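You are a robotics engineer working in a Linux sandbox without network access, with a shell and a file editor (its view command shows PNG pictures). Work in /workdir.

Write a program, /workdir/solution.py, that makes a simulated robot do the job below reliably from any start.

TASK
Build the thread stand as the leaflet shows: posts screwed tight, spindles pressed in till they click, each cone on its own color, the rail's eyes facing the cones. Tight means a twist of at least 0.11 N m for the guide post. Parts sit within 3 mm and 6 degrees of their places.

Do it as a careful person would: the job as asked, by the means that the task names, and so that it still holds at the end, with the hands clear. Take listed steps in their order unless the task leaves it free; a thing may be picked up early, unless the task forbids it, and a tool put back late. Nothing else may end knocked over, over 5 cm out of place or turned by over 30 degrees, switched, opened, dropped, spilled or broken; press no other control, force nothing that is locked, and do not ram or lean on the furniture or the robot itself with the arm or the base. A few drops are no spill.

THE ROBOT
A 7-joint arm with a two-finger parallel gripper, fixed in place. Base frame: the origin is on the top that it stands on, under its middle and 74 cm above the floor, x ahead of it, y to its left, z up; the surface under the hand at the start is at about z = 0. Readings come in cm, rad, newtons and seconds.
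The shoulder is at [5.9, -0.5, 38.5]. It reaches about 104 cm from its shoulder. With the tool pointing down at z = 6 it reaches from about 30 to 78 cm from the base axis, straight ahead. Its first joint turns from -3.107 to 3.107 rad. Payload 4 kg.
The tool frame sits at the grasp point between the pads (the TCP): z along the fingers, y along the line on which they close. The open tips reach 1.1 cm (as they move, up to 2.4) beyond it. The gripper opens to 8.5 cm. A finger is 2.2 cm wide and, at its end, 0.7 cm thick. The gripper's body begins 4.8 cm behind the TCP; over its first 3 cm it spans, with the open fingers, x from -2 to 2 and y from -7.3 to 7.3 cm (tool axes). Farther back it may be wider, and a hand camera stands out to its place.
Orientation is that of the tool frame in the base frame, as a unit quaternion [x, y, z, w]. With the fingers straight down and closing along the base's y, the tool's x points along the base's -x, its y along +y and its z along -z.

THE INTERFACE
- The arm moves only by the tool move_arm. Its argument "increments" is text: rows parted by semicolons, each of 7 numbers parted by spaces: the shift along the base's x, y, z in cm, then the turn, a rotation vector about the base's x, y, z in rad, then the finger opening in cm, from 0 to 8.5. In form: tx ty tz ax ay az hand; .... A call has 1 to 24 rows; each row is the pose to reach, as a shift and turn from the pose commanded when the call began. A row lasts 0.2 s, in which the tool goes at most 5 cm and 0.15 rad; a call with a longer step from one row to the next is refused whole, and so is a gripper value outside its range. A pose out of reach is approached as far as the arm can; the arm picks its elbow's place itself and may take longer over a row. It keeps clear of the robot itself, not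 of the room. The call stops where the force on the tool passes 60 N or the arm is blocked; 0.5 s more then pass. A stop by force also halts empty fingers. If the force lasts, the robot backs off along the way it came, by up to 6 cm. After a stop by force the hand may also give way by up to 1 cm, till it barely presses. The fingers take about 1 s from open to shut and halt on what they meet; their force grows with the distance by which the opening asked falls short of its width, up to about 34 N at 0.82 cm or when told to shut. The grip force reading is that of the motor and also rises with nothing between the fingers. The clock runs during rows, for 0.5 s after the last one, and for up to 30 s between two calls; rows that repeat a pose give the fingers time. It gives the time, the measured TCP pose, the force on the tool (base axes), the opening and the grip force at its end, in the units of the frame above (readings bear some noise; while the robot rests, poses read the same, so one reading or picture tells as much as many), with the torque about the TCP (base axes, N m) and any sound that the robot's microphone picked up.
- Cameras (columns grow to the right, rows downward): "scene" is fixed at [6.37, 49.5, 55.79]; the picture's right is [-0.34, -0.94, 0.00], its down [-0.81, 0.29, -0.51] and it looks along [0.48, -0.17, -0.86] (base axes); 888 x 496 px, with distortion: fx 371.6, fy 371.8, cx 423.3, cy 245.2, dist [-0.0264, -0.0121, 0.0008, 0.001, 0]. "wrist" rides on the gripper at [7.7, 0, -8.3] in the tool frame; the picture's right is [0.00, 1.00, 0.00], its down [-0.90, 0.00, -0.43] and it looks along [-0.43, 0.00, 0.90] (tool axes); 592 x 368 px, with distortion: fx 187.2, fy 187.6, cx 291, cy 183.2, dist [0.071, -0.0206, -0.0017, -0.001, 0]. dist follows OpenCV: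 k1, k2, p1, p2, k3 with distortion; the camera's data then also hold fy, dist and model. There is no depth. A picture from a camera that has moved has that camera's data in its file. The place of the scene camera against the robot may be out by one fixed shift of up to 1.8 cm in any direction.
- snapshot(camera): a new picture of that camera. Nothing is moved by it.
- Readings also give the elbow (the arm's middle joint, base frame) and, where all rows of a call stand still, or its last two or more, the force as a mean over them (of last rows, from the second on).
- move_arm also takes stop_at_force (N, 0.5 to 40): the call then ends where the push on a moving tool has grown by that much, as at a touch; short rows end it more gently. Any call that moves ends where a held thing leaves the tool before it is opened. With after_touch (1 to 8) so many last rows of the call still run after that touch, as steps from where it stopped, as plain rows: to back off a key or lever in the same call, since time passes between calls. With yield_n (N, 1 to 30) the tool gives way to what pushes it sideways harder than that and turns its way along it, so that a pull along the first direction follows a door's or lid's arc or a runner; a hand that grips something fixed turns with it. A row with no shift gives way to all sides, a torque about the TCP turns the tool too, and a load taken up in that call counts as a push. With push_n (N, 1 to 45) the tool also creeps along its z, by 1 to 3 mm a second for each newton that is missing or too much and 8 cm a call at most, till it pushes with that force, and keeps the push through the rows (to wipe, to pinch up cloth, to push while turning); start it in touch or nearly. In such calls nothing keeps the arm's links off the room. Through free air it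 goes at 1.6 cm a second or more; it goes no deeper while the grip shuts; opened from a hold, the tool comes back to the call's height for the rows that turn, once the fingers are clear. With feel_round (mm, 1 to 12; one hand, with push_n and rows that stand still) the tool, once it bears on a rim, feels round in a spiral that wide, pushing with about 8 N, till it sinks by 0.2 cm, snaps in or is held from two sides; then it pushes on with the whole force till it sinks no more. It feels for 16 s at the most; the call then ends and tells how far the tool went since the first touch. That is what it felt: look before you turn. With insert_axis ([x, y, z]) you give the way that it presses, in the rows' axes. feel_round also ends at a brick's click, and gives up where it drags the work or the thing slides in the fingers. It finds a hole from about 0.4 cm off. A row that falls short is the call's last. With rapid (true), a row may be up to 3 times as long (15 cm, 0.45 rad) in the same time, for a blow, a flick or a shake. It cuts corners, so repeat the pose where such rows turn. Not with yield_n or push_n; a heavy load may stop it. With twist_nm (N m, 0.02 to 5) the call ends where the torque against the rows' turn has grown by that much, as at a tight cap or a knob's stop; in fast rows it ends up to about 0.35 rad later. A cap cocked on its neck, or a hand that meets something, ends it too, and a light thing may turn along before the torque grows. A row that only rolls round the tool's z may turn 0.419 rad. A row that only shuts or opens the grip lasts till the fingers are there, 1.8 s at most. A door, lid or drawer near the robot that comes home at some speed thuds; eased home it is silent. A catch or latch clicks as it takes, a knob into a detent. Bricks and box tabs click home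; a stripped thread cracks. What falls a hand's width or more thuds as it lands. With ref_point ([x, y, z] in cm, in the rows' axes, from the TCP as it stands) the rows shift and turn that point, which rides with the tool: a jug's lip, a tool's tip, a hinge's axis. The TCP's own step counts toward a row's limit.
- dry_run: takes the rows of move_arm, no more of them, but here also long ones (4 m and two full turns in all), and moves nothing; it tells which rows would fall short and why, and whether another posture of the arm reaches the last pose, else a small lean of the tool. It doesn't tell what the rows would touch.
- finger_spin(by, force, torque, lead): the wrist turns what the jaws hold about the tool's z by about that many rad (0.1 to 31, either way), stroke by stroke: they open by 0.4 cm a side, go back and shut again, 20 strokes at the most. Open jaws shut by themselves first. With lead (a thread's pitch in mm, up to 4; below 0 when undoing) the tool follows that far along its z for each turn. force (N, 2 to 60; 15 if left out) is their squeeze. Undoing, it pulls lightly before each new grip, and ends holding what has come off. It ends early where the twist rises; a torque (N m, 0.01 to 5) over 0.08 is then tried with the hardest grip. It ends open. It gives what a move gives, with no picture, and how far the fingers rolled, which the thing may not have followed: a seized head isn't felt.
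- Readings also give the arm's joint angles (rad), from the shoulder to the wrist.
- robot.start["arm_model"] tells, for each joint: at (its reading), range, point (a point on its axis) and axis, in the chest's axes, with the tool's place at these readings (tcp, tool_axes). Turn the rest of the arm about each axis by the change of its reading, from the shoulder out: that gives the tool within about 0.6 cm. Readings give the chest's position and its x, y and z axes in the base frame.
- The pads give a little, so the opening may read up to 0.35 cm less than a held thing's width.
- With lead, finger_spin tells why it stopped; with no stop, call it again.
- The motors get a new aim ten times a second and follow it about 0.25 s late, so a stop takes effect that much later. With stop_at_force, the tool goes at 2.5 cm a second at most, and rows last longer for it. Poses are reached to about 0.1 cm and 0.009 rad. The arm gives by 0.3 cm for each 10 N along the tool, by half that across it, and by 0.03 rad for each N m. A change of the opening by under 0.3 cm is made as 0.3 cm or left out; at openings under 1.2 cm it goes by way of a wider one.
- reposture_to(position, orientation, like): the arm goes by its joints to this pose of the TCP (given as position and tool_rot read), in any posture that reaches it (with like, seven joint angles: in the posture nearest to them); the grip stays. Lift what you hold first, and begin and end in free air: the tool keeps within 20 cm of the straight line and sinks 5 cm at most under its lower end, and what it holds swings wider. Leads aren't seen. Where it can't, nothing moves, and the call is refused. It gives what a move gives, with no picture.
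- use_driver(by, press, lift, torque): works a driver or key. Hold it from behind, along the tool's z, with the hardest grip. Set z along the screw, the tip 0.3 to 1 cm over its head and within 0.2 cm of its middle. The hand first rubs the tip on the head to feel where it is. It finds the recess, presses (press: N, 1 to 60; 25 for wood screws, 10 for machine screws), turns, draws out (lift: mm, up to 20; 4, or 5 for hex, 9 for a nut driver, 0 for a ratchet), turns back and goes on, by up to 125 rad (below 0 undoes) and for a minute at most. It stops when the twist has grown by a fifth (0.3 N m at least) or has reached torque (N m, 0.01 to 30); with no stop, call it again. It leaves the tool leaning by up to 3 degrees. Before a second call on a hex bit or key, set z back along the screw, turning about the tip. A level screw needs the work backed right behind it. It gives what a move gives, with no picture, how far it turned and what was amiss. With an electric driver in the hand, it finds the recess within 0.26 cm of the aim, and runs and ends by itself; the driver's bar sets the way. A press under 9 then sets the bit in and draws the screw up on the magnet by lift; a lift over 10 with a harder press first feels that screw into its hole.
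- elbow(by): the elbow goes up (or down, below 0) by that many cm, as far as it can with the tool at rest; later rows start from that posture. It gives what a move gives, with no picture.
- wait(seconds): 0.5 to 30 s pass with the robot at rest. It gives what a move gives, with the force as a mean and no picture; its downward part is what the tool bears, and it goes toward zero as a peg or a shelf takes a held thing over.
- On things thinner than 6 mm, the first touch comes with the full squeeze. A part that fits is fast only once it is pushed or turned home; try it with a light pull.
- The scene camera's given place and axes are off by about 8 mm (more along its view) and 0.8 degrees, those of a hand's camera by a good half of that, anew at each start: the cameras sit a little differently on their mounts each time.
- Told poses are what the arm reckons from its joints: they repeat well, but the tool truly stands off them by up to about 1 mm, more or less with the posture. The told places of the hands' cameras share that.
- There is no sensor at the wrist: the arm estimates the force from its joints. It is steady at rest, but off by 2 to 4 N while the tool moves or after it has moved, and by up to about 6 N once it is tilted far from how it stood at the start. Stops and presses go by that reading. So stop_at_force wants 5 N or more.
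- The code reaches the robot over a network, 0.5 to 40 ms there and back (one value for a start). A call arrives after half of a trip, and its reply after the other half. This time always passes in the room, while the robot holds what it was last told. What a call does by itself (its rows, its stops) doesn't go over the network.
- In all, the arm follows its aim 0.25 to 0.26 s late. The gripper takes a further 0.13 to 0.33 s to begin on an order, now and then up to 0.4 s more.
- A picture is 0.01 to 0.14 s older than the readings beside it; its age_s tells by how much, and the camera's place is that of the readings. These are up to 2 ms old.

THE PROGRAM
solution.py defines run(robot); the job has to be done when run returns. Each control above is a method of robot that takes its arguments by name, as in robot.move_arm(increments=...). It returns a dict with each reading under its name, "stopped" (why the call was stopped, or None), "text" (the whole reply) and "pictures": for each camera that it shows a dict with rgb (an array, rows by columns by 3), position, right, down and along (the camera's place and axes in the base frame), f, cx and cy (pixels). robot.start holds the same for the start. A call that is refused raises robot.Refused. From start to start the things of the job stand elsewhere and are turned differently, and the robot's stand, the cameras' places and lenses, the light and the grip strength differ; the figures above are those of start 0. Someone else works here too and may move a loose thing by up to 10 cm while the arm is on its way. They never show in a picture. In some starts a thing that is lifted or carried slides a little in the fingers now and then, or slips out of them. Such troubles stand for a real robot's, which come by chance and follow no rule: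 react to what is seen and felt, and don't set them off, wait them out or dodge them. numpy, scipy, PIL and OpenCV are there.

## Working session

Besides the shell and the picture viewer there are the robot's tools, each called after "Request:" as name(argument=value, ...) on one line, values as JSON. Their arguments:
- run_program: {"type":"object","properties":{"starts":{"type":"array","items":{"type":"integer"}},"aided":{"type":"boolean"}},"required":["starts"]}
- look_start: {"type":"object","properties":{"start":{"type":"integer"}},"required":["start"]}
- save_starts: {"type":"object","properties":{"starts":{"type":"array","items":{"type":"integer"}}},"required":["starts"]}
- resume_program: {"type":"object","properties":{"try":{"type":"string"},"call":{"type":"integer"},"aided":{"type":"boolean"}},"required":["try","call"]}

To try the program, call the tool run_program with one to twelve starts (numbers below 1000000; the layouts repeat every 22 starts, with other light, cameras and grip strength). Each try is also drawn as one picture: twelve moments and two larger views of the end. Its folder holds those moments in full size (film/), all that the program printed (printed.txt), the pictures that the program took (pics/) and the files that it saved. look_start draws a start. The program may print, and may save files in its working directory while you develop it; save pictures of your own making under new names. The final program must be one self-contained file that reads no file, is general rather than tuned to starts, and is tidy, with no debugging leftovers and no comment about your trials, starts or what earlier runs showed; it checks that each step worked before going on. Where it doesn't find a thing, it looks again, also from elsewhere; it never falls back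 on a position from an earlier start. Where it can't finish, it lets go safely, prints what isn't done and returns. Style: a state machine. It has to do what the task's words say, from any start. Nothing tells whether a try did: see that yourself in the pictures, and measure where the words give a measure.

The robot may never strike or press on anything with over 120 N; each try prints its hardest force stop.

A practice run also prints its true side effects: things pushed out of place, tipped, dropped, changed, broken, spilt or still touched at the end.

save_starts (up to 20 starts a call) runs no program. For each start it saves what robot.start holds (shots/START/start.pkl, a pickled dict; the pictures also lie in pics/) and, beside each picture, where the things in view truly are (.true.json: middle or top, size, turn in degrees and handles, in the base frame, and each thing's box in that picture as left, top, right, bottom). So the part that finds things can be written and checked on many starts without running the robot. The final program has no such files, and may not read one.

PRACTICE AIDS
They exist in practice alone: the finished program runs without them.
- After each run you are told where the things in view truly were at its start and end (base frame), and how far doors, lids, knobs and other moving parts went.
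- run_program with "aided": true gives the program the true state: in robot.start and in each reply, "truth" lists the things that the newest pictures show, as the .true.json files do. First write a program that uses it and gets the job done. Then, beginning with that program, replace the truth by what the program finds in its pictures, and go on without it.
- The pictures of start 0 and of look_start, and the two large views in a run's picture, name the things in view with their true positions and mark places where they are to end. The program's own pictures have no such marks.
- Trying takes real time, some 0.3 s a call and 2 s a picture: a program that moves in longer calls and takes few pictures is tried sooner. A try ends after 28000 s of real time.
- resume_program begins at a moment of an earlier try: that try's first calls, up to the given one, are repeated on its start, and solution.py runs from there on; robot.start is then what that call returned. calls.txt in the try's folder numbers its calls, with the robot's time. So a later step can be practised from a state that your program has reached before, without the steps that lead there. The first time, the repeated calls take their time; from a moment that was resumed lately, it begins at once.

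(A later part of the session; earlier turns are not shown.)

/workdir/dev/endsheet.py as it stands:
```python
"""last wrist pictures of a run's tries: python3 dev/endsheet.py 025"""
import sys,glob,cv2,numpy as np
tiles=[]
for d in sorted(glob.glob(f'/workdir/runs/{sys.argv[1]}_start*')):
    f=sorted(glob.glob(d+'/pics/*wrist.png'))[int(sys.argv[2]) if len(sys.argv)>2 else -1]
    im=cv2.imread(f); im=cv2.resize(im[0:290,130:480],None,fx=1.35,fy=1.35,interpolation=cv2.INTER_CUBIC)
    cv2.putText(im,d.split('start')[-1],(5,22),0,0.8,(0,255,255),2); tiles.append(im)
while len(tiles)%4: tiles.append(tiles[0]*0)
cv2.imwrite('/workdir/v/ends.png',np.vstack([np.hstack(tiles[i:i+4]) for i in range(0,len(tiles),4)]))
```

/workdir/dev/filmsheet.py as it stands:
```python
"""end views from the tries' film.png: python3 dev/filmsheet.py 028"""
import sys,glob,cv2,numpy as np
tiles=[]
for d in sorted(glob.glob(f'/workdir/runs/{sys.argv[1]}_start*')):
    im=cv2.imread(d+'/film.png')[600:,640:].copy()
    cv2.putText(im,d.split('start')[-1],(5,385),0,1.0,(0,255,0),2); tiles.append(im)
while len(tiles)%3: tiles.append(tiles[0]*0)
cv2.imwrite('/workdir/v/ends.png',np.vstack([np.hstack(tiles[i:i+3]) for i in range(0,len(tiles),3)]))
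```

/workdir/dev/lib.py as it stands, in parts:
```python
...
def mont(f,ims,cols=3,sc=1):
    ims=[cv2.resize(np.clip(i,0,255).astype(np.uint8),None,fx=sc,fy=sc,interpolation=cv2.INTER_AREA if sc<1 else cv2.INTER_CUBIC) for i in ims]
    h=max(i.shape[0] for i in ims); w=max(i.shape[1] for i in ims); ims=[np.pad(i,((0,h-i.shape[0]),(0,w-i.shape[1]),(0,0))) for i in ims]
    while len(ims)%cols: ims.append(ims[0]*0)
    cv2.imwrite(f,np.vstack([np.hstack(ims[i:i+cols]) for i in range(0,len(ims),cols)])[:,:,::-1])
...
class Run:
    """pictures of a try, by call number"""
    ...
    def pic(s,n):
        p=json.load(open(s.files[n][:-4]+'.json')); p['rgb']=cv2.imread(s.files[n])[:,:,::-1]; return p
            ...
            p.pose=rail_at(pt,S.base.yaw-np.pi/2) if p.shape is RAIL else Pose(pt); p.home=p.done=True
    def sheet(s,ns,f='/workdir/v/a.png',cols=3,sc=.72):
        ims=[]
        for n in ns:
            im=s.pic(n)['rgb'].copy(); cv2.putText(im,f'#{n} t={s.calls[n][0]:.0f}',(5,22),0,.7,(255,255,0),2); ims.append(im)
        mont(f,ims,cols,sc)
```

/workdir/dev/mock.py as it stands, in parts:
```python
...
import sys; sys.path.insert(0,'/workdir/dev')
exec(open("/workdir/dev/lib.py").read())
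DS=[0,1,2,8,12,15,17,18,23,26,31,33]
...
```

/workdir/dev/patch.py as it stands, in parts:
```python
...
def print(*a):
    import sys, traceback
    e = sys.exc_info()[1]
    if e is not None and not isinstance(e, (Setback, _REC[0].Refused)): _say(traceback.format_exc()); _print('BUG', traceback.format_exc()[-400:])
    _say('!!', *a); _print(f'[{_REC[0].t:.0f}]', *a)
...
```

View /workdir/v/ends.png

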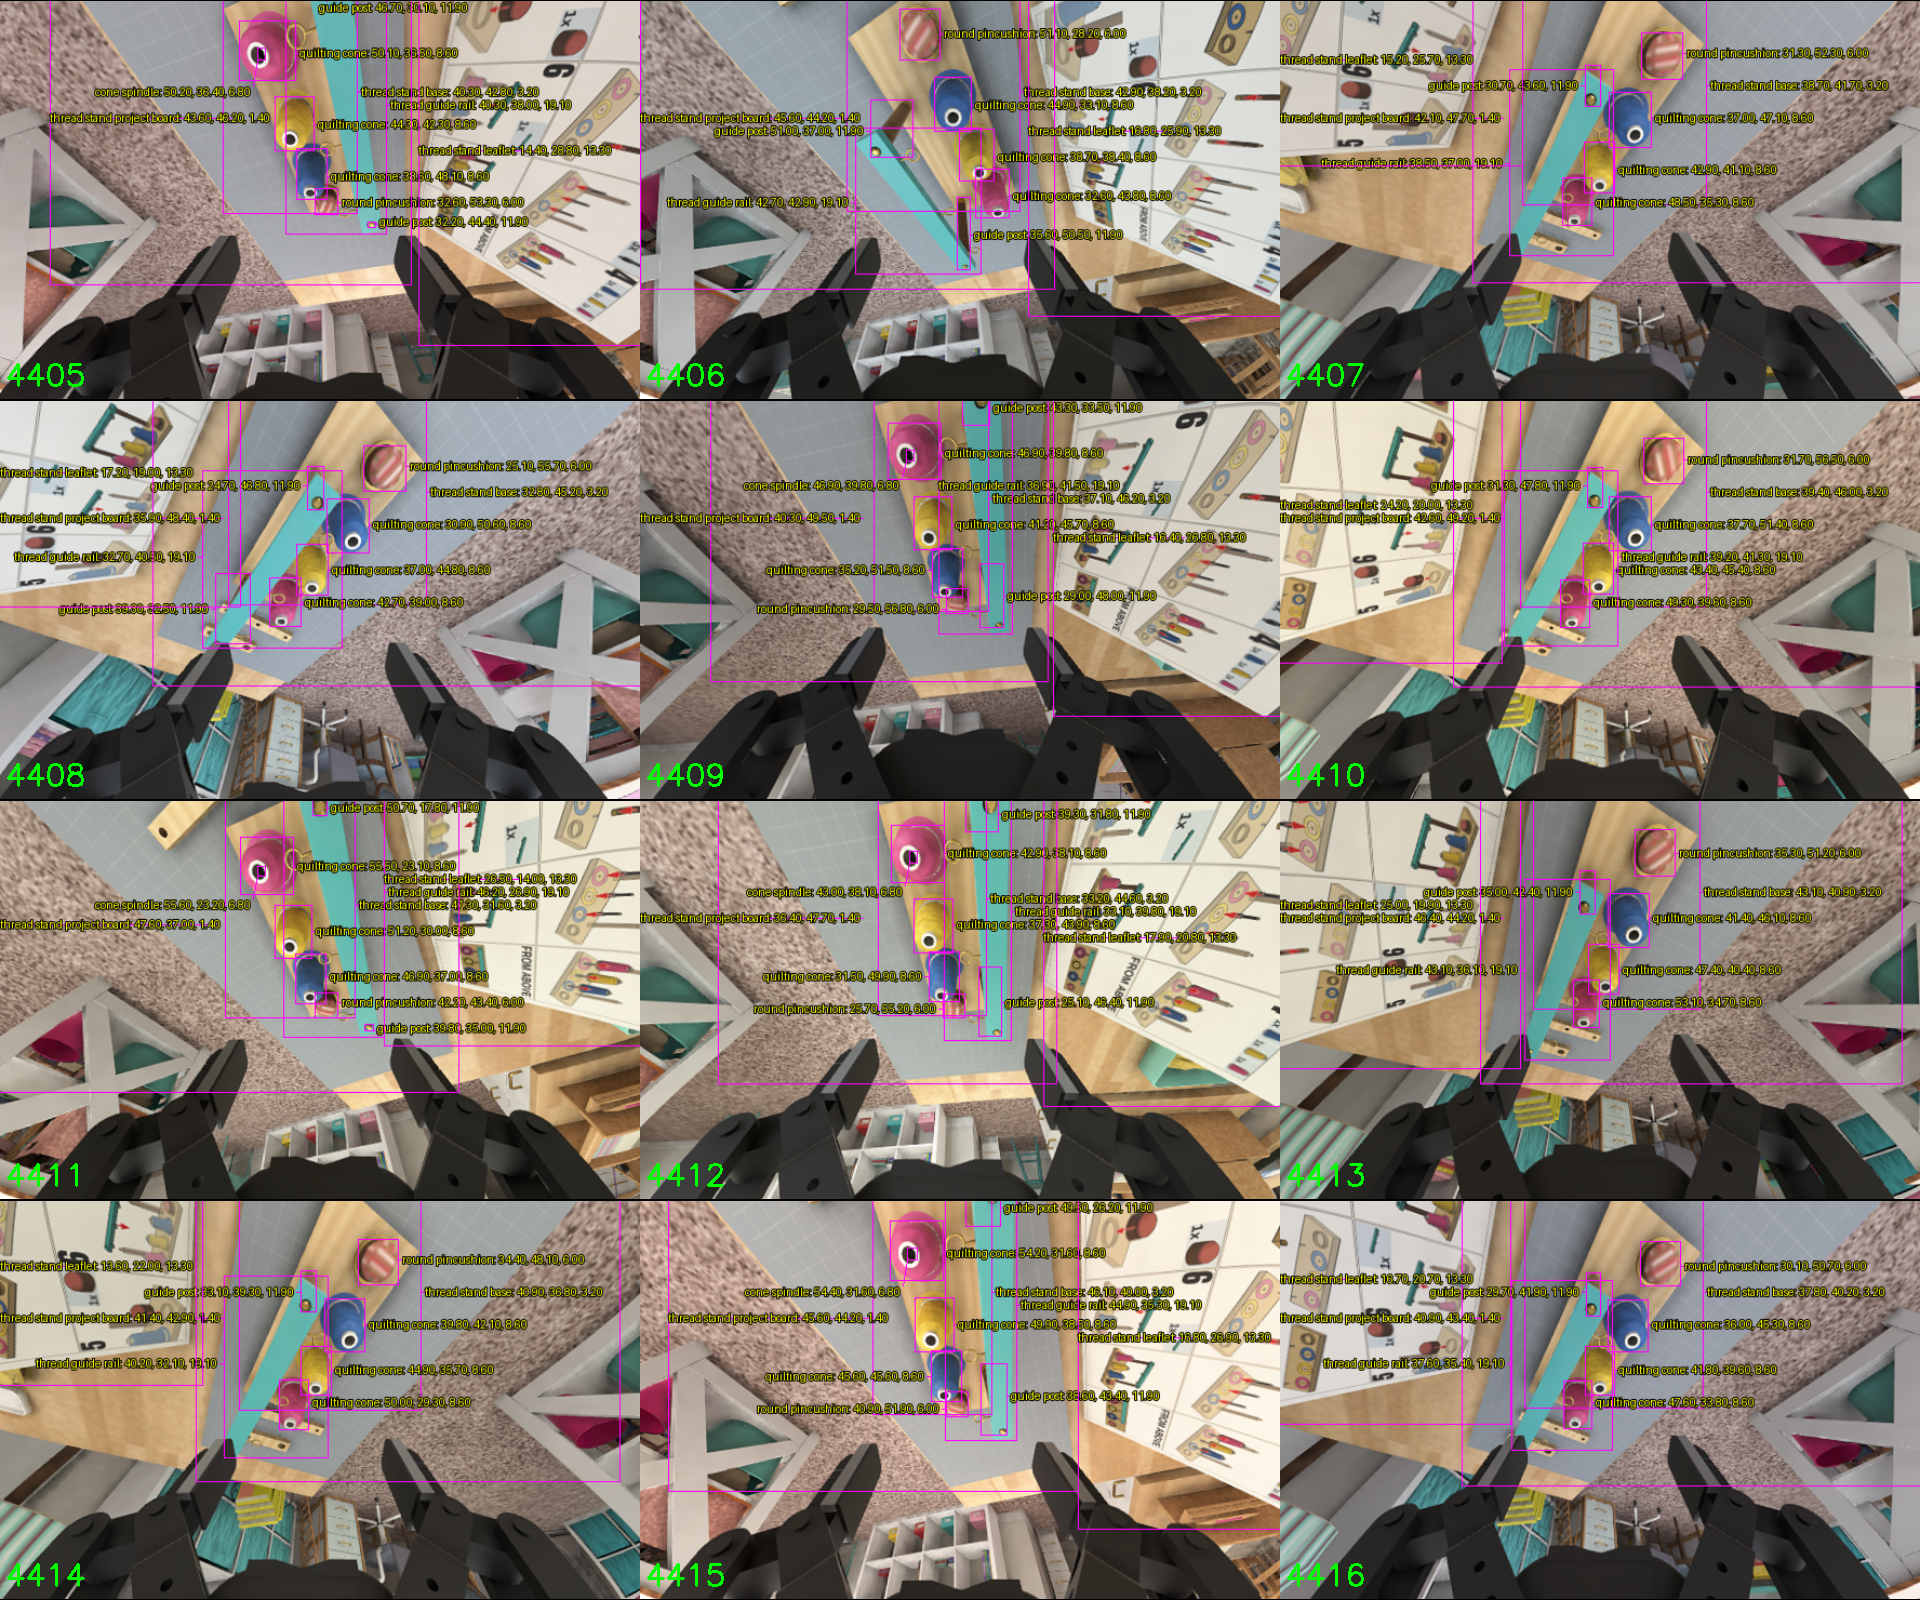

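Request:
run_program(starts=[4417,4418,4419,4420,4421,4422,4423,4424,4425,4426,7717,9132], aided=false)

```text
start 4417: the program ran to its end; ended at 763 s after 337 calls; force stops 0; side effects: none; picture: runs/029_start4417/film.png
truly, at the start (base frame, cm): thread stand base middle [43.3, 37.1, 3.2], turned 148.0 degrees; quilting cone middle [28.9, 74.8, 6.0], turned 70.0 degrees; quilting cone middle [17.1, 53.5, 6.0], turned -26.0 degrees; quilting cone middle [42.3, 69.7, 6.0], turned -125.0 degrees; thread guide rail middle [61.3, 49.3, 2.0], turned 150.0 degrees; round pincushion middle [14.5, 80.6, 2.2], turned -133.0 degrees; cone spindle middle [67.5, 30.8, 5.6], turned -45.0 degrees; cone spindle middle [62.2, 25.5, 5.6], turned -45.0 degrees; cone spindle middle [56.9, 20.2, 5.6], turned -45.0 degrees; guide post middle [69.6, 20.2, 9.3], turned -45.0 degrees; guide post middle [63.3, 13.8, 9.3], turned -45.0 degrees; thread stand leaflet middle [18.4, 23.3, 13.3], turned 139.0 degrees; yellow baby t-shirt middle [-22.8, 28.6, 3.6], its own corners (two of the hem, then the upper outer ends) [[-18.4, 27.6, 0.5], [-24.1, 21.9, 0.6], [-28.8, 35.3, 0.5], [-15.3, 31.7, 0.6]], the middle of its top edge [-20.2, 33.5, 1.0], 23% lying open
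truly, at the end (base frame, cm): thread stand base middle [43.3, 37.1, 3.2], turned 148.0 degrees; quilting cone middle [54.3, 33.0, 8.6], turned -35.0 degrees; quilting cone middle [47.4, 37.4, 8.6], turned -72.0 degrees; quilting cone middle [40.4, 41.9, 8.6], turned -50.0 degrees; thread guide rail middle [44.3, 32.4, 19.1], turned 147.0 degrees; round pincushion middle [33.6, 45.6, 6.0], turned 17.0 degrees; guide post middle [35.0, 37.0, 11.9], turned -15.0 degrees; guide post middle [52.3, 26.0, 11.9], turned -30.0 degrees; thread stand project board middle [45.6, 44.2, 1.4], turned 135.0 degrees; thread stand leaflet middle [18.4, 23.3, 13.3], turned 139.0 degrees
the guide post has slid in the fingers
the pink cone is not in its seat
the rail is not seen where it was
The thread stand is built.

start 4418: the program ran to its end; ended at 661 s after 275 calls; force stops 0; side effects: none; picture: runs/029_start4418/film.png
truly, at the start (base frame, cm): thread stand base middle [45.9, 38.4, 3.2], turned 136.0 degrees; quilting cone middle [55.3, 57.7, 6.0], turned 137.0 degrees; quilting cone middle [17.3, 58.5, 6.0], turned 115.0 degrees; quilting cone middle [43.1, 68.6, 6.0], turned -152.0 degrees; thread guide rail middle [44.7, 22.3, 2.0], turned -46.0 degrees; round pincushion middle [43.2, 58.0, 3.4], turned -133.0 degrees; cone spindle middle [71.2, 28.6, 5.6], turned -44.0 degrees; cone spindle middle [66.0, 23.2, 5.6], turned -44.0 degrees; cone spindle middle [60.7, 17.8, 5.6], turned -44.0 degrees; guide post middle [73.5, 18.0, 9.3], turned -44.0 degrees; guide post middle [67.2, 11.5, 9.3], turned -44.0 degrees; red cloth weight middle [33.5, -21.3, 5.0], turned -45.0 degrees; dress form middle [61.5, -47.4, 42.4], turned to -0.0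 degrees (shut 0.0, open 360.0); folded baby t-shirt middle [31.3, -23.6, 3.0], turned -44.0 degrees; blue cloth weight middle [28.4, -26.4, 5.0], turned -45.0 degrees; folded baby t-shirt middle [31.7, -24.0, 1.0], turned -46.0 degrees
truly, at the end (base frame, cm): thread stand base middle [45.9, 38.4, 3.2], turned 136.0 degrees; quilting cone middle [56.0, 32.2, 8.6], turned 47.0 degrees; quilting cone middle [50.0, 37.9, 8.6], turned 85.0 degrees; quilting cone middle [44.0, 43.6, 8.6], turned -92.0 degrees; thread guide rail middle [45.9, 33.5, 19.1], turned 136.0 degrees; round pincushion middle [38.0, 48.6, 6.0], turned -133.0 degrees; guide post middle [37.8, 39.9, 11.9], turned 1.0 degrees; guide post middle [52.5, 25.7, 11.9], turned -28.0 degrees; thread stand project board middle [49.0, 41.6, 1.4], turned 136.0 degrees; thread stand leaflet middle [21.3, 24.6, 13.3], turned 136.0 degrees
truly, parts that move: dress form turns from 0 (shut) to 360 (open) degrees: -0 at the start, -0 to -0 on the way, -0 at the end
The thread stand is built.

start 4419: the program ran to its end; ended at 642 s after 270 calls; force stops 0; side effects: none; picture: runs/029_start4419/film.png
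truly, at the start (base frame, cm): thread stand base middle [35.6, 42.9, 3.2], turned 118.0 degrees; quilting cone middle [28.6, 77.2, 6.0], turned -116.0 degrees; quilting cone middle [9.3, 50.9, 6.0], turned -102.0 degrees; quilting cone middle [12.1, 73.8, 6.0], turned -177.0 degrees; thread guide rail middle [39.7, 63.6, 2.0], turned -29.0 degrees; round pincushion middle [16.8, 67.5, 3.4], turned 21.0 degrees; cone spindle middle [56.9, 34.3, 5.6], turned -45.0 degrees; cone spindle middle [51.6, 29.0, 5.6], turned -45.0 degrees; cone spindle middle [46.3, 23.7, 5.6], turned -45.0 degrees; guide post middle [59.0, 23.7, 9.3], turned -45.0 degrees; guide post middle [52.7, 17.3, 9.3], turned -45.0 degrees; thread stand project board middle [35.0, 47.7, 1.4], turned 135.0 degrees; thread stand leaflet middle [10.0, 23.7, 13.3], turned 138.0 degrees
truly, at the end (base frame, cm): thread stand base middle [35.6, 42.9, 3.2], turned 118.0 degrees; quilting cone middle [43.2, 33.9, 8.6], turned 124.0 degrees; quilting cone middle [39.5, 41.1, 8.6], turned -117.0 degrees; quilting cone middle [35.5, 48.3, 8.6], turned -157.0 degrees; thread guide rail middle [34.1, 38.3, 19.1], turned 118.0 degrees; round pincushion middle [31.3, 55.1, 6.0], turned 6.0 degrees; cone spindle middle [43.2, 33.9, 6.8], turned -30.0 degrees; guide post middle [28.4, 46.8, 11.9], turned 3.0 degrees; guide post middle [38.0, 28.8, 11.9], turned -29.0 degrees; thread stand project board middle [35.0, 47.7, 1.4], turned 135.0 degrees; thread stand leaflet middle [10.0, 23.7, 13.3], turned 138.0 degrees
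The thread stand is built.

start 4420: the program ran to its end; ended at 617 s after 248 calls; force stops 0; side effects: none; picture: runs/029_start4420/film.png
truly, at the start (base frame, cm): thread stand base middle [41.8, 41.9, 3.2], turned 135.0 degrees; quilting cone middle [42.5, 69.3, 6.0], turned 120.0 degrees; quilting cone middle [14.3, 65.5, 6.0], turned 42.0 degrees; quilting cone middle [17.1, 54.7, 6.0], turned 176.0 degrees; thread guide rail middle [61.7, 43.8, 2.0], turned -45.0 degrees; round pincushion middle [21.5, 77.4, 3.4], turned -137.0 degrees; cone spindle middle [67.0, 31.7, 5.6], turned -45.0 degrees; cone spindle middle [61.7, 26.3, 5.6], turned -45.0 degrees; cone spindle middle [56.4, 21.0, 5.6], turned -45.0 degrees; guide post middle [69.1, 21.0, 9.3], turned -45.0 degrees; guide post middle [62.8, 14.7, 9.3], turned -45.0 degrees; thread stand leaflet middle [20.2, 20.6, 13.3], turned 130.0 degrees; thread stand project board middle [45.0, 45.0, 1.4], turned 135.0 degrees
truly, at the end (base frame, cm): thread stand base middle [41.9, 41.9, 3.2], turned 135.0 degrees; quilting cone middle [51.8, 35.5, 8.6], turned 29.0 degrees; quilting cone middle [45.9, 41.3, 8.6], turned 12.0 degrees; quilting cone middle [40.1, 47.0, 8.6], turned 145.0 degrees; thread guide rail middle [41.8, 37.1, 19.1], turned 135.0 degrees; round pincushion middle [34.1, 52.4, 6.0], turned 163.0 degrees; guide post middle [33.8, 43.5, 11.9], turned 0.0 degrees; guide post middle [48.3, 29.1, 11.9], turned -30.0 degrees; thread stand project board middle [45.0, 45.0, 1.4], turned 135.0 degrees; thread stand leaflet middle [20.2, 20.6, 13.3], turned 130.0 degrees
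The thread stand is built.

start 4421: the program ran to its end; ended at 682 s after 299 calls; force stops 0; side effects: none; picture: runs/029_start4421/film.png
truly, at the start (base frame, cm): thread stand base middle [31.8, 44.5, 3.2], turned 135.0 degrees; quilting cone middle [23.4, 82.0, 6.0], turned 144.0 degrees; quilting cone middle [5.7, 64.7, 6.0], turned 71.0 degrees; quilting cone middle [13.2, 71.7, 6.0], turned -51.0 degrees; thread guide rail middle [44.7, 53.8, 2.0], turned -30.0 degrees; round pincushion middle [28.8, 66.7, 3.4], turned 88.0 degrees; cone spindle middle [56.9, 34.3, 5.6], turned -45.0 degrees; cone spindle middle [51.6, 29.0, 5.6], turned -45.0 degrees; cone spindle middle [46.3, 23.7, 5.6], turned -45.0 degrees; guide post middle [59.0, 23.7, 9.3], turned -45.0 degrees; guide post middle [52.7, 17.3, 9.3], turned -45.0 degrees; thread stand leaflet middle [15.3, 20.6, 13.3], turned 134.0 degrees; thread stand project board middle [35.0, 47.7, 1.4], turned 135.0 degrees
truly, at the end (base frame, cm): thread stand base middle [31.8, 44.5, 3.2], turned 135.0 degrees; quilting cone middle [41.7, 38.1, 8.6], turned -153.0 degrees; quilting cone middle [35.9, 44.0, 8.6], turned 27.0 degrees; quilting cone middle [30.2, 49.8, 8.6], turned -76.0 degrees; thread guide rail middle [31.7, 39.8, 19.1], turned 135.0 degrees; round pincushion middle [24.1, 55.0, 6.0], turned 88.0 degrees; cone spindle middle [35.9, 44.0, 6.8], turned -15.0 degrees; guide post middle [23.7, 46.2, 11.9], turned -2.0 degrees; guide post middle [38.2, 31.8, 11.9], turned -29.0 degrees; thread stand project board middle [35.0, 47.7, 1.4], turned 135.0 degrees; thread stand leaflet middle [15.3, 20.6, 13.3], turned 134.0 degrees
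carry: the guide post slipped out of the fingers
the blue cone has slid in the fingers
the blue cone is not in its seat
The thread stand is built.

start 4422: the program ran to its end; ended at 800 s after 371 calls; force stops 0; side effects: none; picture: runs/029_start4422/film.png
truly, at the start (base frame, cm): thread stand base middle [35.4, 42.1, 3.2], turned -37.0 degrees; quilting cone middle [33.7, 74.4, 6.0], turned -74.0 degrees; quilting cone middle [13.0, 56.8, 6.0], turned 27.0 degrees; quilting cone middle [7.6, 66.3, 6.0], turned 170.0 degrees; thread guide rail middle [57.1, 48.8, 2.0], turned -81.0 degrees; round pincushion middle [13.6, 75.7, 3.4], turned -57.0 degrees; cone spindle middle [63.4, 36.7, 5.6], turned -44.0 degrees; cone spindle middle [58.2, 31.2, 5.6], turned -44.0 degrees; cone spindle middle [53.1, 25.8, 5.6], turned -44.0 degrees; guide post middle [65.8, 26.1, 9.3], turned -44.0 degrees; guide post middle [59.6, 19.6, 9.3], turned -44.0 degrees; thread stand leaflet middle [14.3, 29.1, 13.3], turned 132.0 degrees
truly, at the end (base frame, cm): thread stand base middle [35.4, 42.1, 3.2], turned -37.0 degrees; quilting cone middle [24.7, 46.9, 8.6], turned -60.0 degrees; quilting cone middle [31.3, 42.0, 8.6], turned 27.0 degrees; quilting cone middle [38.0, 37.2, 8.6], turned 126.0 degrees; thread guide rail middle [34.8, 46.9, 19.1], turned -37.0 degrees; round pincushion middle [44.5, 32.8, 6.0], turned -146.0 degrees; cone spindle middle [24.7, 46.9, 6.8], turned 62.0 degrees; guide post middle [43.7, 41.6, 11.9], turned -14.0 degrees; guide post middle [27.3, 53.8, 11.9], turned 9.0 degrees; thread stand leaflet middle [14.3, 29.1, 13.3], turned 132.0 degrees; thread stand project board middle [41.2, 49.6, 1.4],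 turned 136.0 degrees
carry: the guide post slipped out of the fingers
carry: the spindle slipped out of the fingers
the pink cone is not in its seat
The thread stand is built.

start 4423: the program ran to its end; ended at 702 s after 308 calls; force stops 0; side effects: none; picture: runs/029_start4423/film.png
truly, at the start (base frame, cm): thread stand base middle [37.4, 40.6, 3.2], turned 135.0 degrees; quilting cone middle [1.7, 77.0, 2.2], turned 31.0 degrees; quilting cone middle [9.7, 60.2, 6.0], turned -157.0 degrees; quilting cone middle [32.9, 73.3, 6.0], turned 85.0 degrees; thread guide rail middle [48.6, 51.9, 2.0], turned 135.0 degrees; round pincushion middle [20.1, 80.4, 3.4], turned 100.0 degrees; cone spindle middle [62.5, 30.4, 5.6], turned -45.0 degrees; cone spindle middle [57.2, 25.1, 5.6], turned -45.0 degrees; cone spindle middle [52.0, 19.8, 5.6], turned -45.0 degrees; guide post middle [64.7, 19.8, 9.3], turned -45.0 degrees; guide post middle [58.4, 13.4, 9.3], turned -45.0 degrees; red cloth weight middle [22.9, -17.7, 5.0], turned -45.0 degrees; dress form middle [50.9, -43.8, 42.4], turned to -0.0 degrees (shut 0.0, open 360.0)
truly, at the end (base frame, cm): thread stand base middle [37.4, 40.5, 3.2], turned 135.0 degrees; quilting cone middle [47.2, 34.2, 8.6], turned 144.0 degrees; quilting cone middle [41.5, 39.9, 8.6], turned 159.0 degrees; quilting cone middle [35.6, 45.8, 8.6], turned 145.0 degrees; thread guide rail middle [37.2, 35.8, 19.1], turned 135.0 degrees; round pincushion middle [29.6, 51.0, 6.0], turned 25.0 degrees; guide post middle [29.3, 42.2, 11.9], turned 1.0 degrees; guide post middle [43.8, 27.8, 11.9], turned -30.0 degrees; thread stand project board middle [40.5, 43.8, 1.4], turned 135.0 degrees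; thread stand leaflet middle [12.2, 23.1, 13.3], turned 125.0 degrees
truly, parts that move: dress form turns from 0 (shut) to 360 (open) degrees: -0 at the start, -0 to -0 on the way, -0 at the end
The thread stand is built.

start 4424: the program ran to its end; ended at 749 s after 318 calls; force stops 0; side effects: none; picture: runs/029_start4424/film.png
truly, at the start (base frame, cm): thread stand base middle [48.3, 36.3, 3.2], turned 134.0 degrees; quilting cone middle [30.8, 57.1, 6.0], turned 16.0 degrees; quilting cone middle [49.6, 66.6, 6.0], turned -63.0 degrees; quilting cone middle [40.2, 64.9, 6.0], turned 132.0 degrees; thread guide rail middle [64.2, 39.9, 2.0], turned 115.0 degrees; round pincushion middle [24.1, 79.1, 2.2], turned -130.0 degrees; cone spindle middle [73.3, 25.8, 5.6], turned -46.0 degrees; cone spindle middle [68.0, 20.6, 5.6], turned -46.0 degrees; cone spindle middle [62.6, 15.3, 5.6], turned -46.0 degrees; guide post middle [75.3, 15.2, 9.3], turned -46.0 degrees; guide post middle [68.9, 8.9, 9.3], turned -46.0 degrees; thread stand leaflet middle [26.3, 19.5, 13.3], turned 133.0 degrees; thread stand project board middle [51.5, 39.5, 1.4], turned 134.0 degrees
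truly, at the end (base frame, cm): thread stand base middle [48.3, 36.3, 3.2], turned 134.0 degrees; quilting cone middle [58.1, 29.8, 8.6], turned -29.0 degrees; quilting cone middle [52.4, 35.8, 8.6], turned -93.0 degrees; quilting cone middle [46.6, 41.5, 8.6], turned 164.0 degrees; thread guide rail middle [48.3, 31.6, 19.1], turned 134.0 degrees; round pincushion middle [40.7, 46.8, 6.0], turned 71.0 degrees; cone spindle middle [46.7, 41.6, 6.8], turned -17.0 degrees; guide post middle [40.3, 38.1, 11.9], turned 0.0 degrees; guide post middle [54.6, 23.5, 11.9], turned -30.0 degrees; thread stand project board middle [51.5, 39.5, 1.4], turned 134.0 degrees; thread stand leaflet middle [26.3, 19.5, 13.3], turned 133.0 degrees
grip: the fingers closed on 1.6 cm, not on the spindle
The thread stand is built.

start 4425: the program ran to its end; ended at 615 s after 250 calls; force stops 0; side effects: none; picture: runs/029_start4425/film.png
truly, at the start (base frame, cm): thread stand base middle [36.4, 39.7, 3.2], turned 135.0 degrees; quilting cone middle [29.3, 70.0, 6.0], turned 46.0 degrees; quilting cone middle [6.2, 71.3, 6.0], turned 88.0 degrees; quilting cone middle [23.9, 77.8, 6.0], turned 151.0 degrees; thread guide rail middle [46.9, 54.1, 2.0], turned 174.0 degrees; round pincushion middle [36.0, 66.8, 3.4], turned 24.0 degrees; cone spindle middle [61.5, 29.4, 5.6], turned -45.0 degrees; cone spindle middle [56.2, 24.1, 5.6], turned -45.0 degrees; cone spindle middle [50.8, 18.8, 5.6], turned -45.0 degrees; guide post middle [63.6, 18.8, 9.3], turned -45.0 degrees; guide post middle [57.2, 12.4, 9.3], turned -45.0 degrees; thread stand project board middle [39.6, 42.9, 1.4], turned 135.0 degrees; thread stand leaflet middle [13.6, 20.0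, 13.3], turned 132.0 degrees
truly, at the end (base frame, cm): thread stand base middle [36.4, 39.7, 3.2], turned 135.0 degrees; quilting cone middle [46.2, 33.3, 8.6], turned 106.0 degrees; quilting cone middle [40.5, 39.0, 8.6], turned 29.0 degrees; quilting cone middle [34.7, 44.9, 8.6], turned -164.0 degrees; thread guide rail middle [36.3, 34.9, 19.1], turned 135.0 degrees; round pincushion middle [28.9, 50.2, 6.0], turned 24.0 degrees; cone spindle middle [46.3, 33.3, 6.8], turned -30.0 degrees; guide post middle [28.4, 41.4, 11.9], turned 0.0 degrees; guide post middle [42.7, 26.9, 11.9], turned -30.0 degrees; thread stand project board middle [39.6, 42.9, 1.4], turned 135.0 degrees; thread stand leaflet middle [13.6, 20.0, 13.3], turned 132.0 degrees
The thread stand is built.

start 4426: the program ran to its end; ended at 655 s after 275 calls; force stops 0; side effects: none; picture: runs/029_start4426/film.png
truly, at the start (base frame, cm): thread stand base middle [31.8, 44.5, 3.2], turned 135.0 degrees; quilting cone middle [18.5, 77.3, 6.0], turned -115.0 degrees; quilting cone middle [3.8, 66.9, 6.0], turned 141.0 degrees; quilting cone middle [28.3, 63.2, 6.0], turned 134.0 degrees; thread guide rail middle [43.1, 55.9, 2.0], turned 135.0 degrees; round pincushion middle [13.4, 45.7, 3.4], turned -131.0 degrees; cone spindle middle [56.9, 34.3, 5.6], turned -45.0 degrees; cone spindle middle [51.6, 29.0, 5.6], turned -45.0 degrees; cone spindle middle [46.3, 23.7, 5.6], turned -45.0 degrees; guide post middle [59.0, 23.7, 9.3], turned -45.0 degrees; guide post middle [52.7, 17.3, 9.3], turned -45.0 degrees; thread stand project board middle [35.0, 47.7, 1.4], turned 135.0 degrees; thread stand leaflet middle [13.6, 19.6, 13.3], turned 135.0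 degrees
truly, at the end (base frame, cm): thread stand base middle [31.8, 44.6, 3.2], turned 135.0 degrees; quilting cone middle [41.6, 38.2, 8.6], turned 123.0 degrees; quilting cone middle [35.9, 44.0, 8.6], turned 111.0 degrees; quilting cone middle [30.1, 49.8, 8.6], turned 105.0 degrees; thread guide rail middle [31.7, 39.8, 19.1], turned 135.0 degrees; round pincushion middle [24.1, 55.1, 6.0], turned -131.0 degrees; guide post middle [23.8, 46.3, 11.9], turned 0.0 degrees; guide post middle [38.2, 31.8, 11.9], turned -14.0 degrees; thread stand project board middle [35.0, 47.7, 1.4], turned 135.0 degrees; thread stand leaflet middle [13.6, 19.6, 13.3], turned 135.0 degrees
the pink cone is not in its seat
The thread stand is built.

start 7717: the program ran to its end; ended at 685 s after 298 calls; force stops 0; side effects: none; picture: runs/029_start7717/film.png
truly, at the start (base frame, cm): thread stand base middle [43.3, 37.1, 3.2], turned 148.0 degrees; quilting cone middle [28.9, 74.7, 6.0], turned 70.0 degrees; quilting cone middle [17.1, 53.5, 6.0], turned -26.0 degrees; quilting cone middle [42.4, 69.7, 6.0], turned -125.0 degrees; thread guide rail middle [61.3, 49.3, 2.0], turned 150.0 degrees; round pincushion middle [14.6, 80.6, 2.2], turned -133.0 degrees; cone spindle middle [67.5, 30.8, 5.6], turned -45.0 degrees; cone spindle middle [62.2, 25.5, 5.6], turned -45.0 degrees; cone spindle middle [56.9, 20.2, 5.6], turned -45.0 degrees; guide post middle [69.7, 20.2, 9.3], turned -45.0 degrees; guide post middle [63.3, 13.8, 9.3], turned -45.0 degrees; thread stand leaflet middle [18.4, 23.3, 13.3], turned 139.0 degrees
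truly, at the end (base frame, cm): thread stand base middle [43.3, 37.0, 3.2], turned 147.0 degrees; quilting cone middle [54.4, 32.9, 8.6], turned -34.0 degrees; quilting cone middle [47.4, 37.3, 8.6], turned -56.0 degrees; quilting cone middle [40.5, 41.9, 8.6], turned -50.0 degrees; thread guide rail middle [44.1, 32.3, 19.1], turned 147.0 degrees; round pincushion middle [33.5, 45.6, 6.0], turned 36.0 degrees; guide post middle [35.0, 37.0, 11.9], turned -12.0 degrees; guide post middle [52.2, 26.0, 11.9], turned -27.0 degrees; thread stand project board middle [45.6, 44.2, 1.4], turned 135.0 degrees; thread stand leaflet middle [18.4, 23.3, 13.3], turned 139.0 degrees
the spindle has slid in the fingers
the rail has slid in the fingers, or the base has moved
The thread stand is built.

start 9132: the program ran to its end; ended at 722 s after 299 calls; force stops 0; side effects: none; picture: runs/029_start9132/film.png
truly, at the start (base frame, cm): thread stand base middle [48.3, 36.3, 3.2], turned 134.0 degrees; quilting cone middle [30.8, 57.1, 6.0], turned 16.0 degrees; quilting cone middle [49.6, 66.6, 6.0], turned -63.0 degrees; quilting cone middle [40.2, 64.9, 6.0], turned 132.0 degrees; thread guide rail middle [64.2, 39.9, 2.0], turned 115.0 degrees; round pincushion middle [24.1, 79.1, 2.2], turned -130.0 degrees; cone spindle middle [73.3, 25.8, 5.6], turned -46.0 degrees; cone spindle middle [68.0, 20.6, 5.6], turned -46.0 degrees; cone spindle middle [62.6, 15.3, 5.6], turned -46.0 degrees; guide post middle [75.3, 15.2, 9.3], turned -46.0 degrees; guide post middle [68.9, 8.9, 9.3], turned -46.0 degrees; red cloth weight middle [33.5, -21.3, 5.0], turned -45.0 degrees; dress form middle [61.5, -47.4, 42.4], turned to -0.0 degrees (shut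 0.0, open 360.0); folded baby t-shirt middle [31.3, -23.6, 3.0], turned -44.0 degrees; blue cloth weight middle [28.4, -26.4, 5.0], turned -45.0 degrees; folded baby t-shirt middle [31.7, -24.0, 1.0], turned -46.0 degrees
truly, at the end (base frame, cm): thread stand base middle [48.3, 36.3, 3.2], turned 134.0 degrees; quilting cone middle [58.2, 29.8, 8.6], turned -15.0 degrees; quilting cone middle [52.4, 35.7, 8.6], turned -93.0 degrees; quilting cone middle [46.7, 41.6, 8.6], turned 162.0 degrees; thread guide rail middle [48.2, 31.6, 19.1], turned 134.0 degrees; round pincushion middle [40.8, 46.8, 6.0], turned 109.0 degrees; guide post middle [40.3, 38.1, 11.9], turned 0.0 degrees; guide post middle [54.6, 23.5, 11.9], turned -29.0 degrees; thread stand project board middle [51.5, 39.5, 1.4], turned 134.0 degrees; thread stand leaflet middle [26.3, 19.5, 13.3], turned 133.0 degrees
truly, parts that move: dress form turns from 0 (shut) to 360 (open) degrees: -0 at the start, -0 to -0 on the way, -0 at the end
grip: the fingers closed on 1.6 cm, not on the spindle
The thread stand is built.
```

```bash
cd /workdir && cat src/*.py | cmp - solution.py && cmp solution.py runs/029_start4417/solution.py && echo "solution = src = run 029"; cat > /tmp/ends29.py <<'EOF'
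import numpy as np
np.set_printoptions(suppress=True,precision=2,linewidth=200)
D={
4417:((52.3,26.0),(35.0,37.0),[(54.3,33.0),(47.4,37.4),(40.4,41.9)],(44.3,32.4),(33.6,45.6)),
4418:((52.5,25.7),(37.8,39.9),[(56.0,32.2),(50.0,37.9),(44.0,43.6)],(45.9,33.5),(38.0,48.6)),
4419:((38.0,28.8),(28.4,46.8),[(43.2,33.9),(39.5,41.1),(35.5,48.3)],(34.1,38.3),(31.3,55.1)),
4420:((48.3,29.1),(33.8,43.5),[(51.8,35.5),(45.9,41.3),(40.1,47.0)],(41.8,37.1),(34.1,52.4)),
4421:((38.2,31.8),(23.7,46.2),[(41.7,38.1),(35.9,44.0),(30.2,49.8)],(31.7,39.8),(24.1,55.0)),
4422:((27.3,53.8),(43.7,41.6),[(24.7,46.9),(31.3,42.0),(38.0,37.2)],(34.8,46.9),(44.5,32.8)),
4423:((43.8,27.8),(29.3,42.2),[(47.2,34.2),(41.5,39.9),(35.6,45.8)],(37.2,35.8),(29.6,51.0)),
4424:((54.6,23.5),(40.3,38.1),[(58.1,29.8),(52.4,35.8),(46.6,41.5)],(48.3,31.6),(40.7,46.8)),
4425:((42.7,26.9),(28.4,41.4),[(46.2,33.3),(40.5,39.0),(34.7,44.9)],(36.3,34.9),(28.9,50.2)),
4426:((38.2,31.8),(23.8,46.3),[(41.6,38.2),(35.9,44.0),(30.1,49.8)],(31.7,39.8),(24.1,55.1)),
7717:((52.2,26.0),(35.0,37.0),[(54.4,32.9),(47.4,37.3),(40.5,41.9)],(44.1,32.3),(33.5,45.6)),
9132:((54.6,23.5),(40.3,38.1),[(58.2,29.8),(52.4,35.7),(46.7,41.6)],(48.2,31.6),(40.8,46.8)),
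}
nom=np.array([(-8.21,0),(0,0),(8.21,0),(0,7.02-1.05),(16.15,.5)])
for k,(a,b,c,r,cu) in D.items():
    a,b=np.array(a),np.array(b); x=(b-a)/np.linalg.norm(b-a); y=np.array([-x[1],x[0]]); o=(a+b)/2-7.02*y
    print(k,np.linalg.norm((np.array([*c,r,cu])-o)@np.array([x,y]).T-nom,axis=1))
EOF
python3 /tmp/ends29.py; ls runs/029_start4424; python3 dev/endsheet.py 029 -2 || python3 dev/filmsheet.py 029; cat runs/028_*/printed.txt runs/029_*/printed.txt | sort | uniq -c | sort -rn
```

```text
solution = src = run 029
4417 [0.05 0.03 0.11 0.09 0.1 ]
4418 [0.09 0.06 0.13 0.06 0.13]
4419 [0.07 0.11 0.06 0.03 0.06]
4420 [0.02 0.1  0.1  0.06 0.13]
4421 [0.1  0.02 0.13 0.06 0.02]
4422 [0.07 0.07 0.11 0.08 0.07]
4423 [0.12 0.08 0.08 0.11 0.09]
4424 [0.12 0.11 0.14 0.12 0.15]
4425 [0.13 0.09 0.09 0.01 0.06]
4426 [0.17 0.08 0.1  0.05 0.15]
7717 [0.14 0.12 0.07 0.11 0.09]
9132 [0.05 0.07 0.03 0.07 0.1 ]
calls.txt
film
film.png
pics
printed.txt
solution.py
     24 The thread stand is built.
      4 the pink cone is not in its seat
      3 the blue cone is not in its seat
      2 grip: the fingers closed on 1.6 cm, not on the spindle
      2 carry: the guide post slipped out of the fingers
      1 the spindle is not seen where it was
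      1 the spindle has slid in the fingers
      1 the rail is not seen where it was
      1 the rail has slid in the fingers, or the base has moved
      1 the pincushion is not seen where it was
      1 the guide post has slid in the fingers
      1 the blue cone has slid in the fingers
      1 carry: the spindle slipped out of the fingers
      1 another part is not where it was
```

View /workdir/v/ends.png

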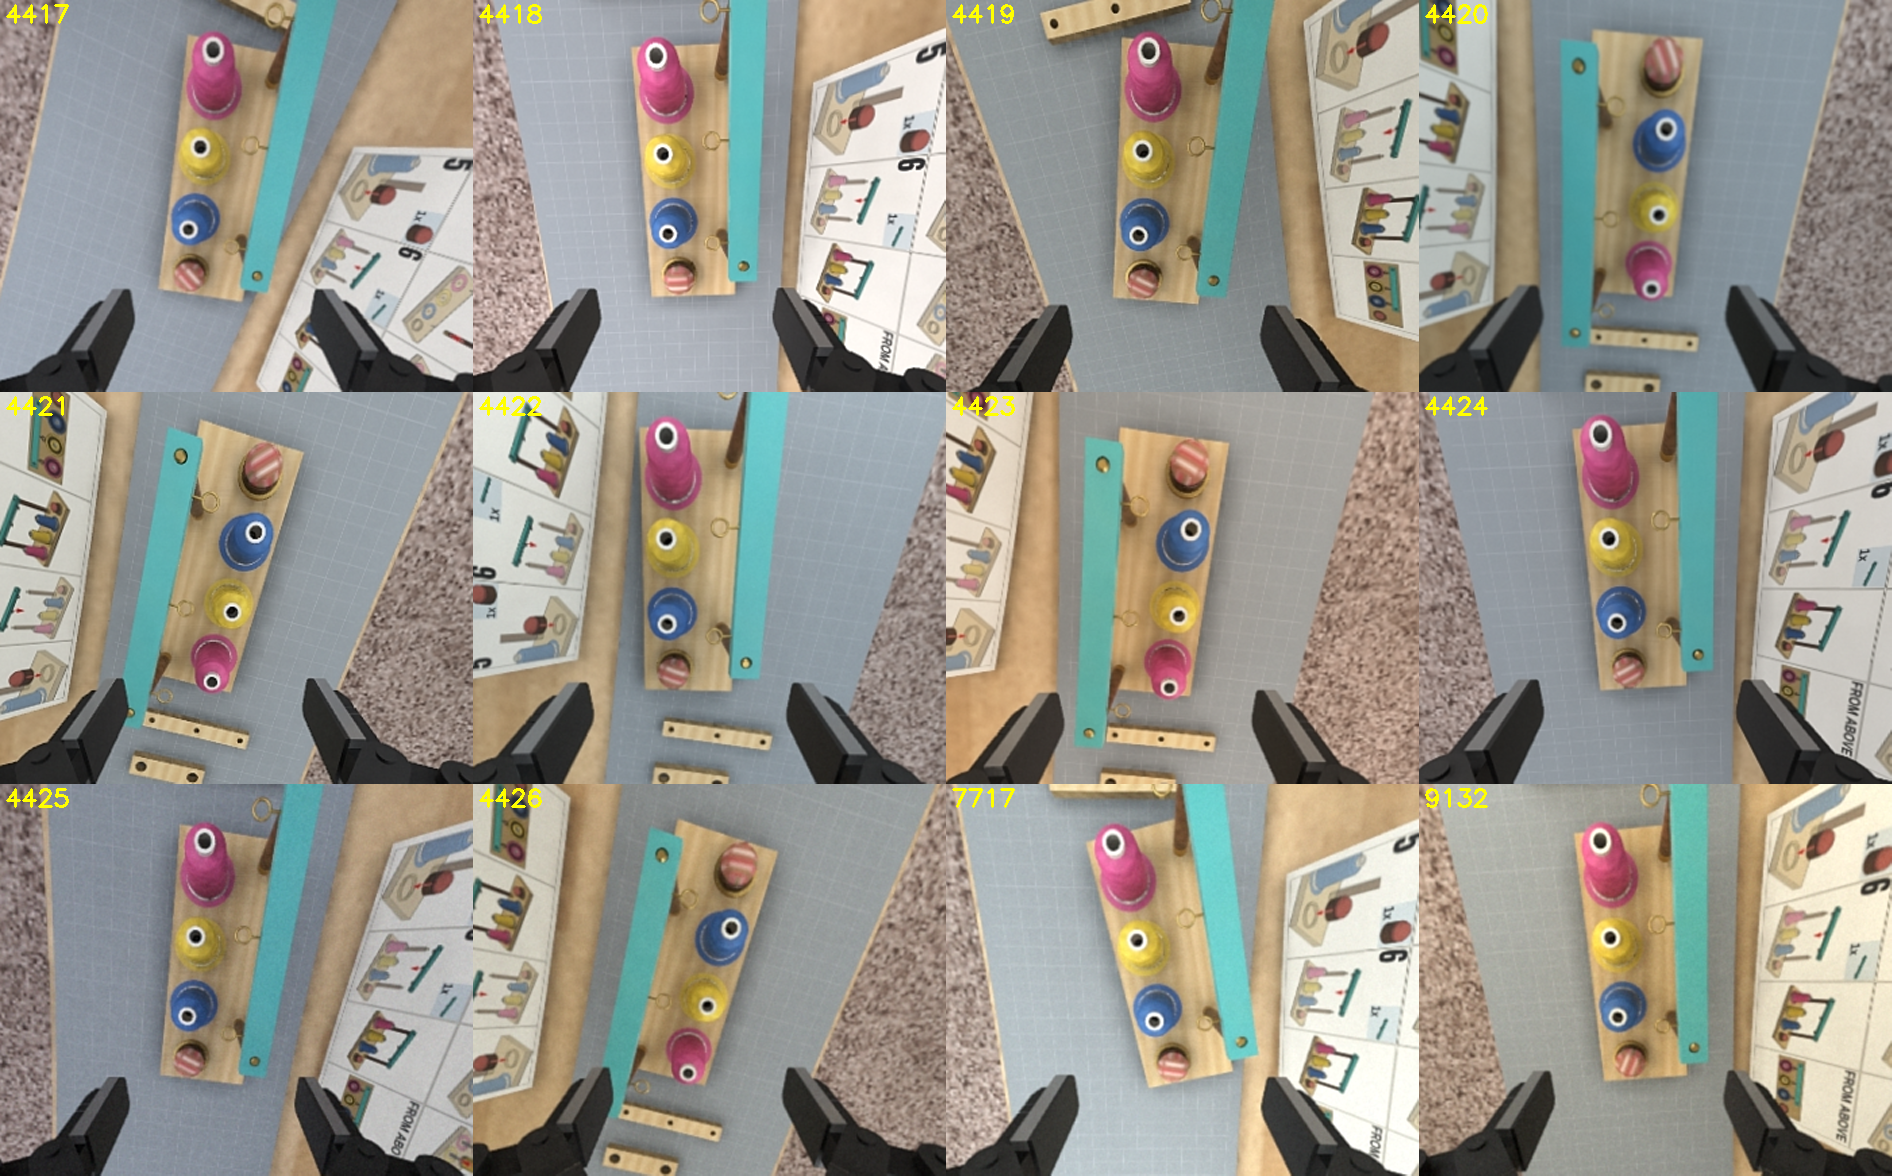

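Request:
save_starts(starts=[4424,9132])

```text
shots/4424: start.pkl, pics/000_scene.true.json, pics/000_wrist.true.json
shots/9132: start.pkl, pics/000_scene.true.json, pics/000_wrist.true.json
```

```bash
cd /workdir && for r in 029_start4424 029_start9132; do awk '$2>300 && $2<520 {printf "%s:%s:%s ",$1,int($2),substr($4,1,4)}' runs/$r/calls.txt | tr ' ' '\n' | grep -E "snap|fing" | tr '\n' ' '; echo; done; ls runs/*start2 runs/*start24 runs/*start46 runs/*start68 -d 2>/dev/null; grep -E "== (make_plan|grip).*spindle|plan roll" runs/023_start68/trace.txt | sed -n 3,12p | cut -c1-170
```

```text
67:313:fing 68:375:fing 71:378:snap 75:384:snap 80:391:snap 83:398:snap 92:409:snap 96:415:snap 101:422:snap 104:427:snap 116:441:snap 120:445:snap 129:459:snap 132:462:snap 137:472:snap 142:479:snap 145:482:snap 151:492:snap 155:496:snap 169:514:snap 
67:312:fing 68:375:fing 71:377:snap 75:383:snap 80:390:snap 83:397:snap 92:408:snap 96:414:snap 101:421:snap 104:425:snap 116:440:snap 120:444:snap 129:457:snap 132:460:snap 137:466:snap 142:473:snap 145:478:snap 157:492:snap 161:499:snap 166:506:snap 169:512:snap 
runs/014_start2
runs/017_start2
runs/018_start2
runs/019_start2
runs/022_start2
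runs/023_start68
runs/024_start2
   plan roll 2 tilt 1 hold [ 0.   0.  12.8] -> seated True [40.24 38.14  4.3 ] roll -3 tilt 0
== make_plan #85 t=379 spindle q=[ 0.5  1.5 -0.4  1.  -2.2]
   plan roll -30 tilt 0 hold [0.   0.   5.95] -> seated True [46.67 41.56  2.7 ] roll -31 tilt 0
== grip #89 t=386 spindle q=[ 0.2  1.3 -0.2  1.  -0.4]
== make_plan #109 t=412 spindle q=[ 0.1  1.3 -0.   0.9 -0.5]
   plan roll -21 tilt 0 hold [0.   0.   5.95] -> seated True [52.42 35.68  2.7 ] roll -23 tilt 0
== grip #113 t=416 spindle q=[ 0.1  0.4 -0.1  1.5 -0.3]
== make_plan #144 t=454 spindle q=[-0.   1.3  0.   0.9  0. ]
   plan roll -3 tilt 0 hold [0.   0.   5.95] -> seated True [58.14 29.89  2.7 ] roll 0 tilt 0
== grip #148 t=460 spindle q=[ 0.   1.  -0.   1.1 -0. ]
```

```bash
cd /workdir && cat > /tmp/s.py <<'EOF'
exec(open('/workdir/dev/lib.py').read())
R=Run('029_start4424'); ns=[120,129,132,137,142,145,151,155,169]
ims=[]
for n in ns:
    im=R.pic(n)['rgb'].copy(); cv2.putText(im,f'#{n} t={R.calls[n][0]:.0f}',(5,22),0,.7,(255,255,0),2); ims.append(im)
mont('/workdir/v/a.png',ims,3,1)
for n in range(128,152): print(n,*R.calls[n],end=' | ')
EOF
OMP_NUM_THREADS=1 python3 /tmp/s.py; sed -n '/== make_plan #144/,/== sink/p' runs/023_start68/trace.txt | cut -c1-180 | head -20
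```

```text
128 459.1 move_arm | 129 459.1 snapshot | 130 459.3 dry_run | 131 462.6 move_arm | 132 462.7 snapshot | 133 466.1 elbow | 134 468.5 move_arm | 135 468.6 dry_run | 136 471.9 move_arm | 137 472.0 snapshot | 138 473.3 move_arm | 139 476.1 move_arm | 140 477.8 move_arm | 141 478.9 move_arm | 142 479.0 snapshot | 143 480.1 dry_run | 144 482.8 move_arm | 145 482.9 snapshot | 146 484.3 move_arm | 147 486.0 move_arm | 148 489.5 move_arm | 149 490.9 move_arm | 150 492.6 move_arm | 151 492.6 snapshot | == make_plan #144 t=454 spindle q=[-0.   1.3  0.   0.9  0. ]
   plan roll -3 tilt 0 hold [0.   0.   5.95] -> seated True [58.14 29.89  2.7 ] roll 0 tilt 0
== approach #144 t=454 spindle q=[-0.   1.3  0.   0.9  0. ]
   base True [52.38 35.76  3.9 ] 134.33 [-0.02  0.07  0.  ]
   measure #148 spindle q=0.80 at [67.92 20.54  5.54] err [-0.08 -0.06 -0.06] tilt 0.0/0
== grip #148 t=460 spindle q=[ 0.   1.  -0.   1.1 -0. ]
   #150 move_a {'stop_a': 12} [67.83, 20.52, 7.23] F [-1.1, 1.4, 1.9] w 2.81   
== lift #151 t=466 spindle q=[ 0.  1. -0.  1. -0.]
   held #153 q=0.87 slid [ 0.01 -0.04  0.02] [ 0.03 -0.15  0.  ] at [67.84 20.47  9.03] err [-0.06 -0.03 -0.07] tilt 0.2/0
== carry #153 t=467 spindle q=[ 0.  1. -0.  1. -0.]
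== align #155 t=470 spindle q=[-0.   1.2  0.   0.9 -0. ]
   held #156 q=0.80 slid [ 0.03 -0.07  0.06] [ 0.02 -0.23  0.  ] at [58.02 29.95  9.75] err [-0.08 -0.05 -0.05] tilt 0.1/0
   base True [52.4  35.73  3.9 ] 134.30 [0.   0.05 0.  ]
== sink #157 t=471 spindle q=[-0.   1.2  0.   0.9 -0. ]
```

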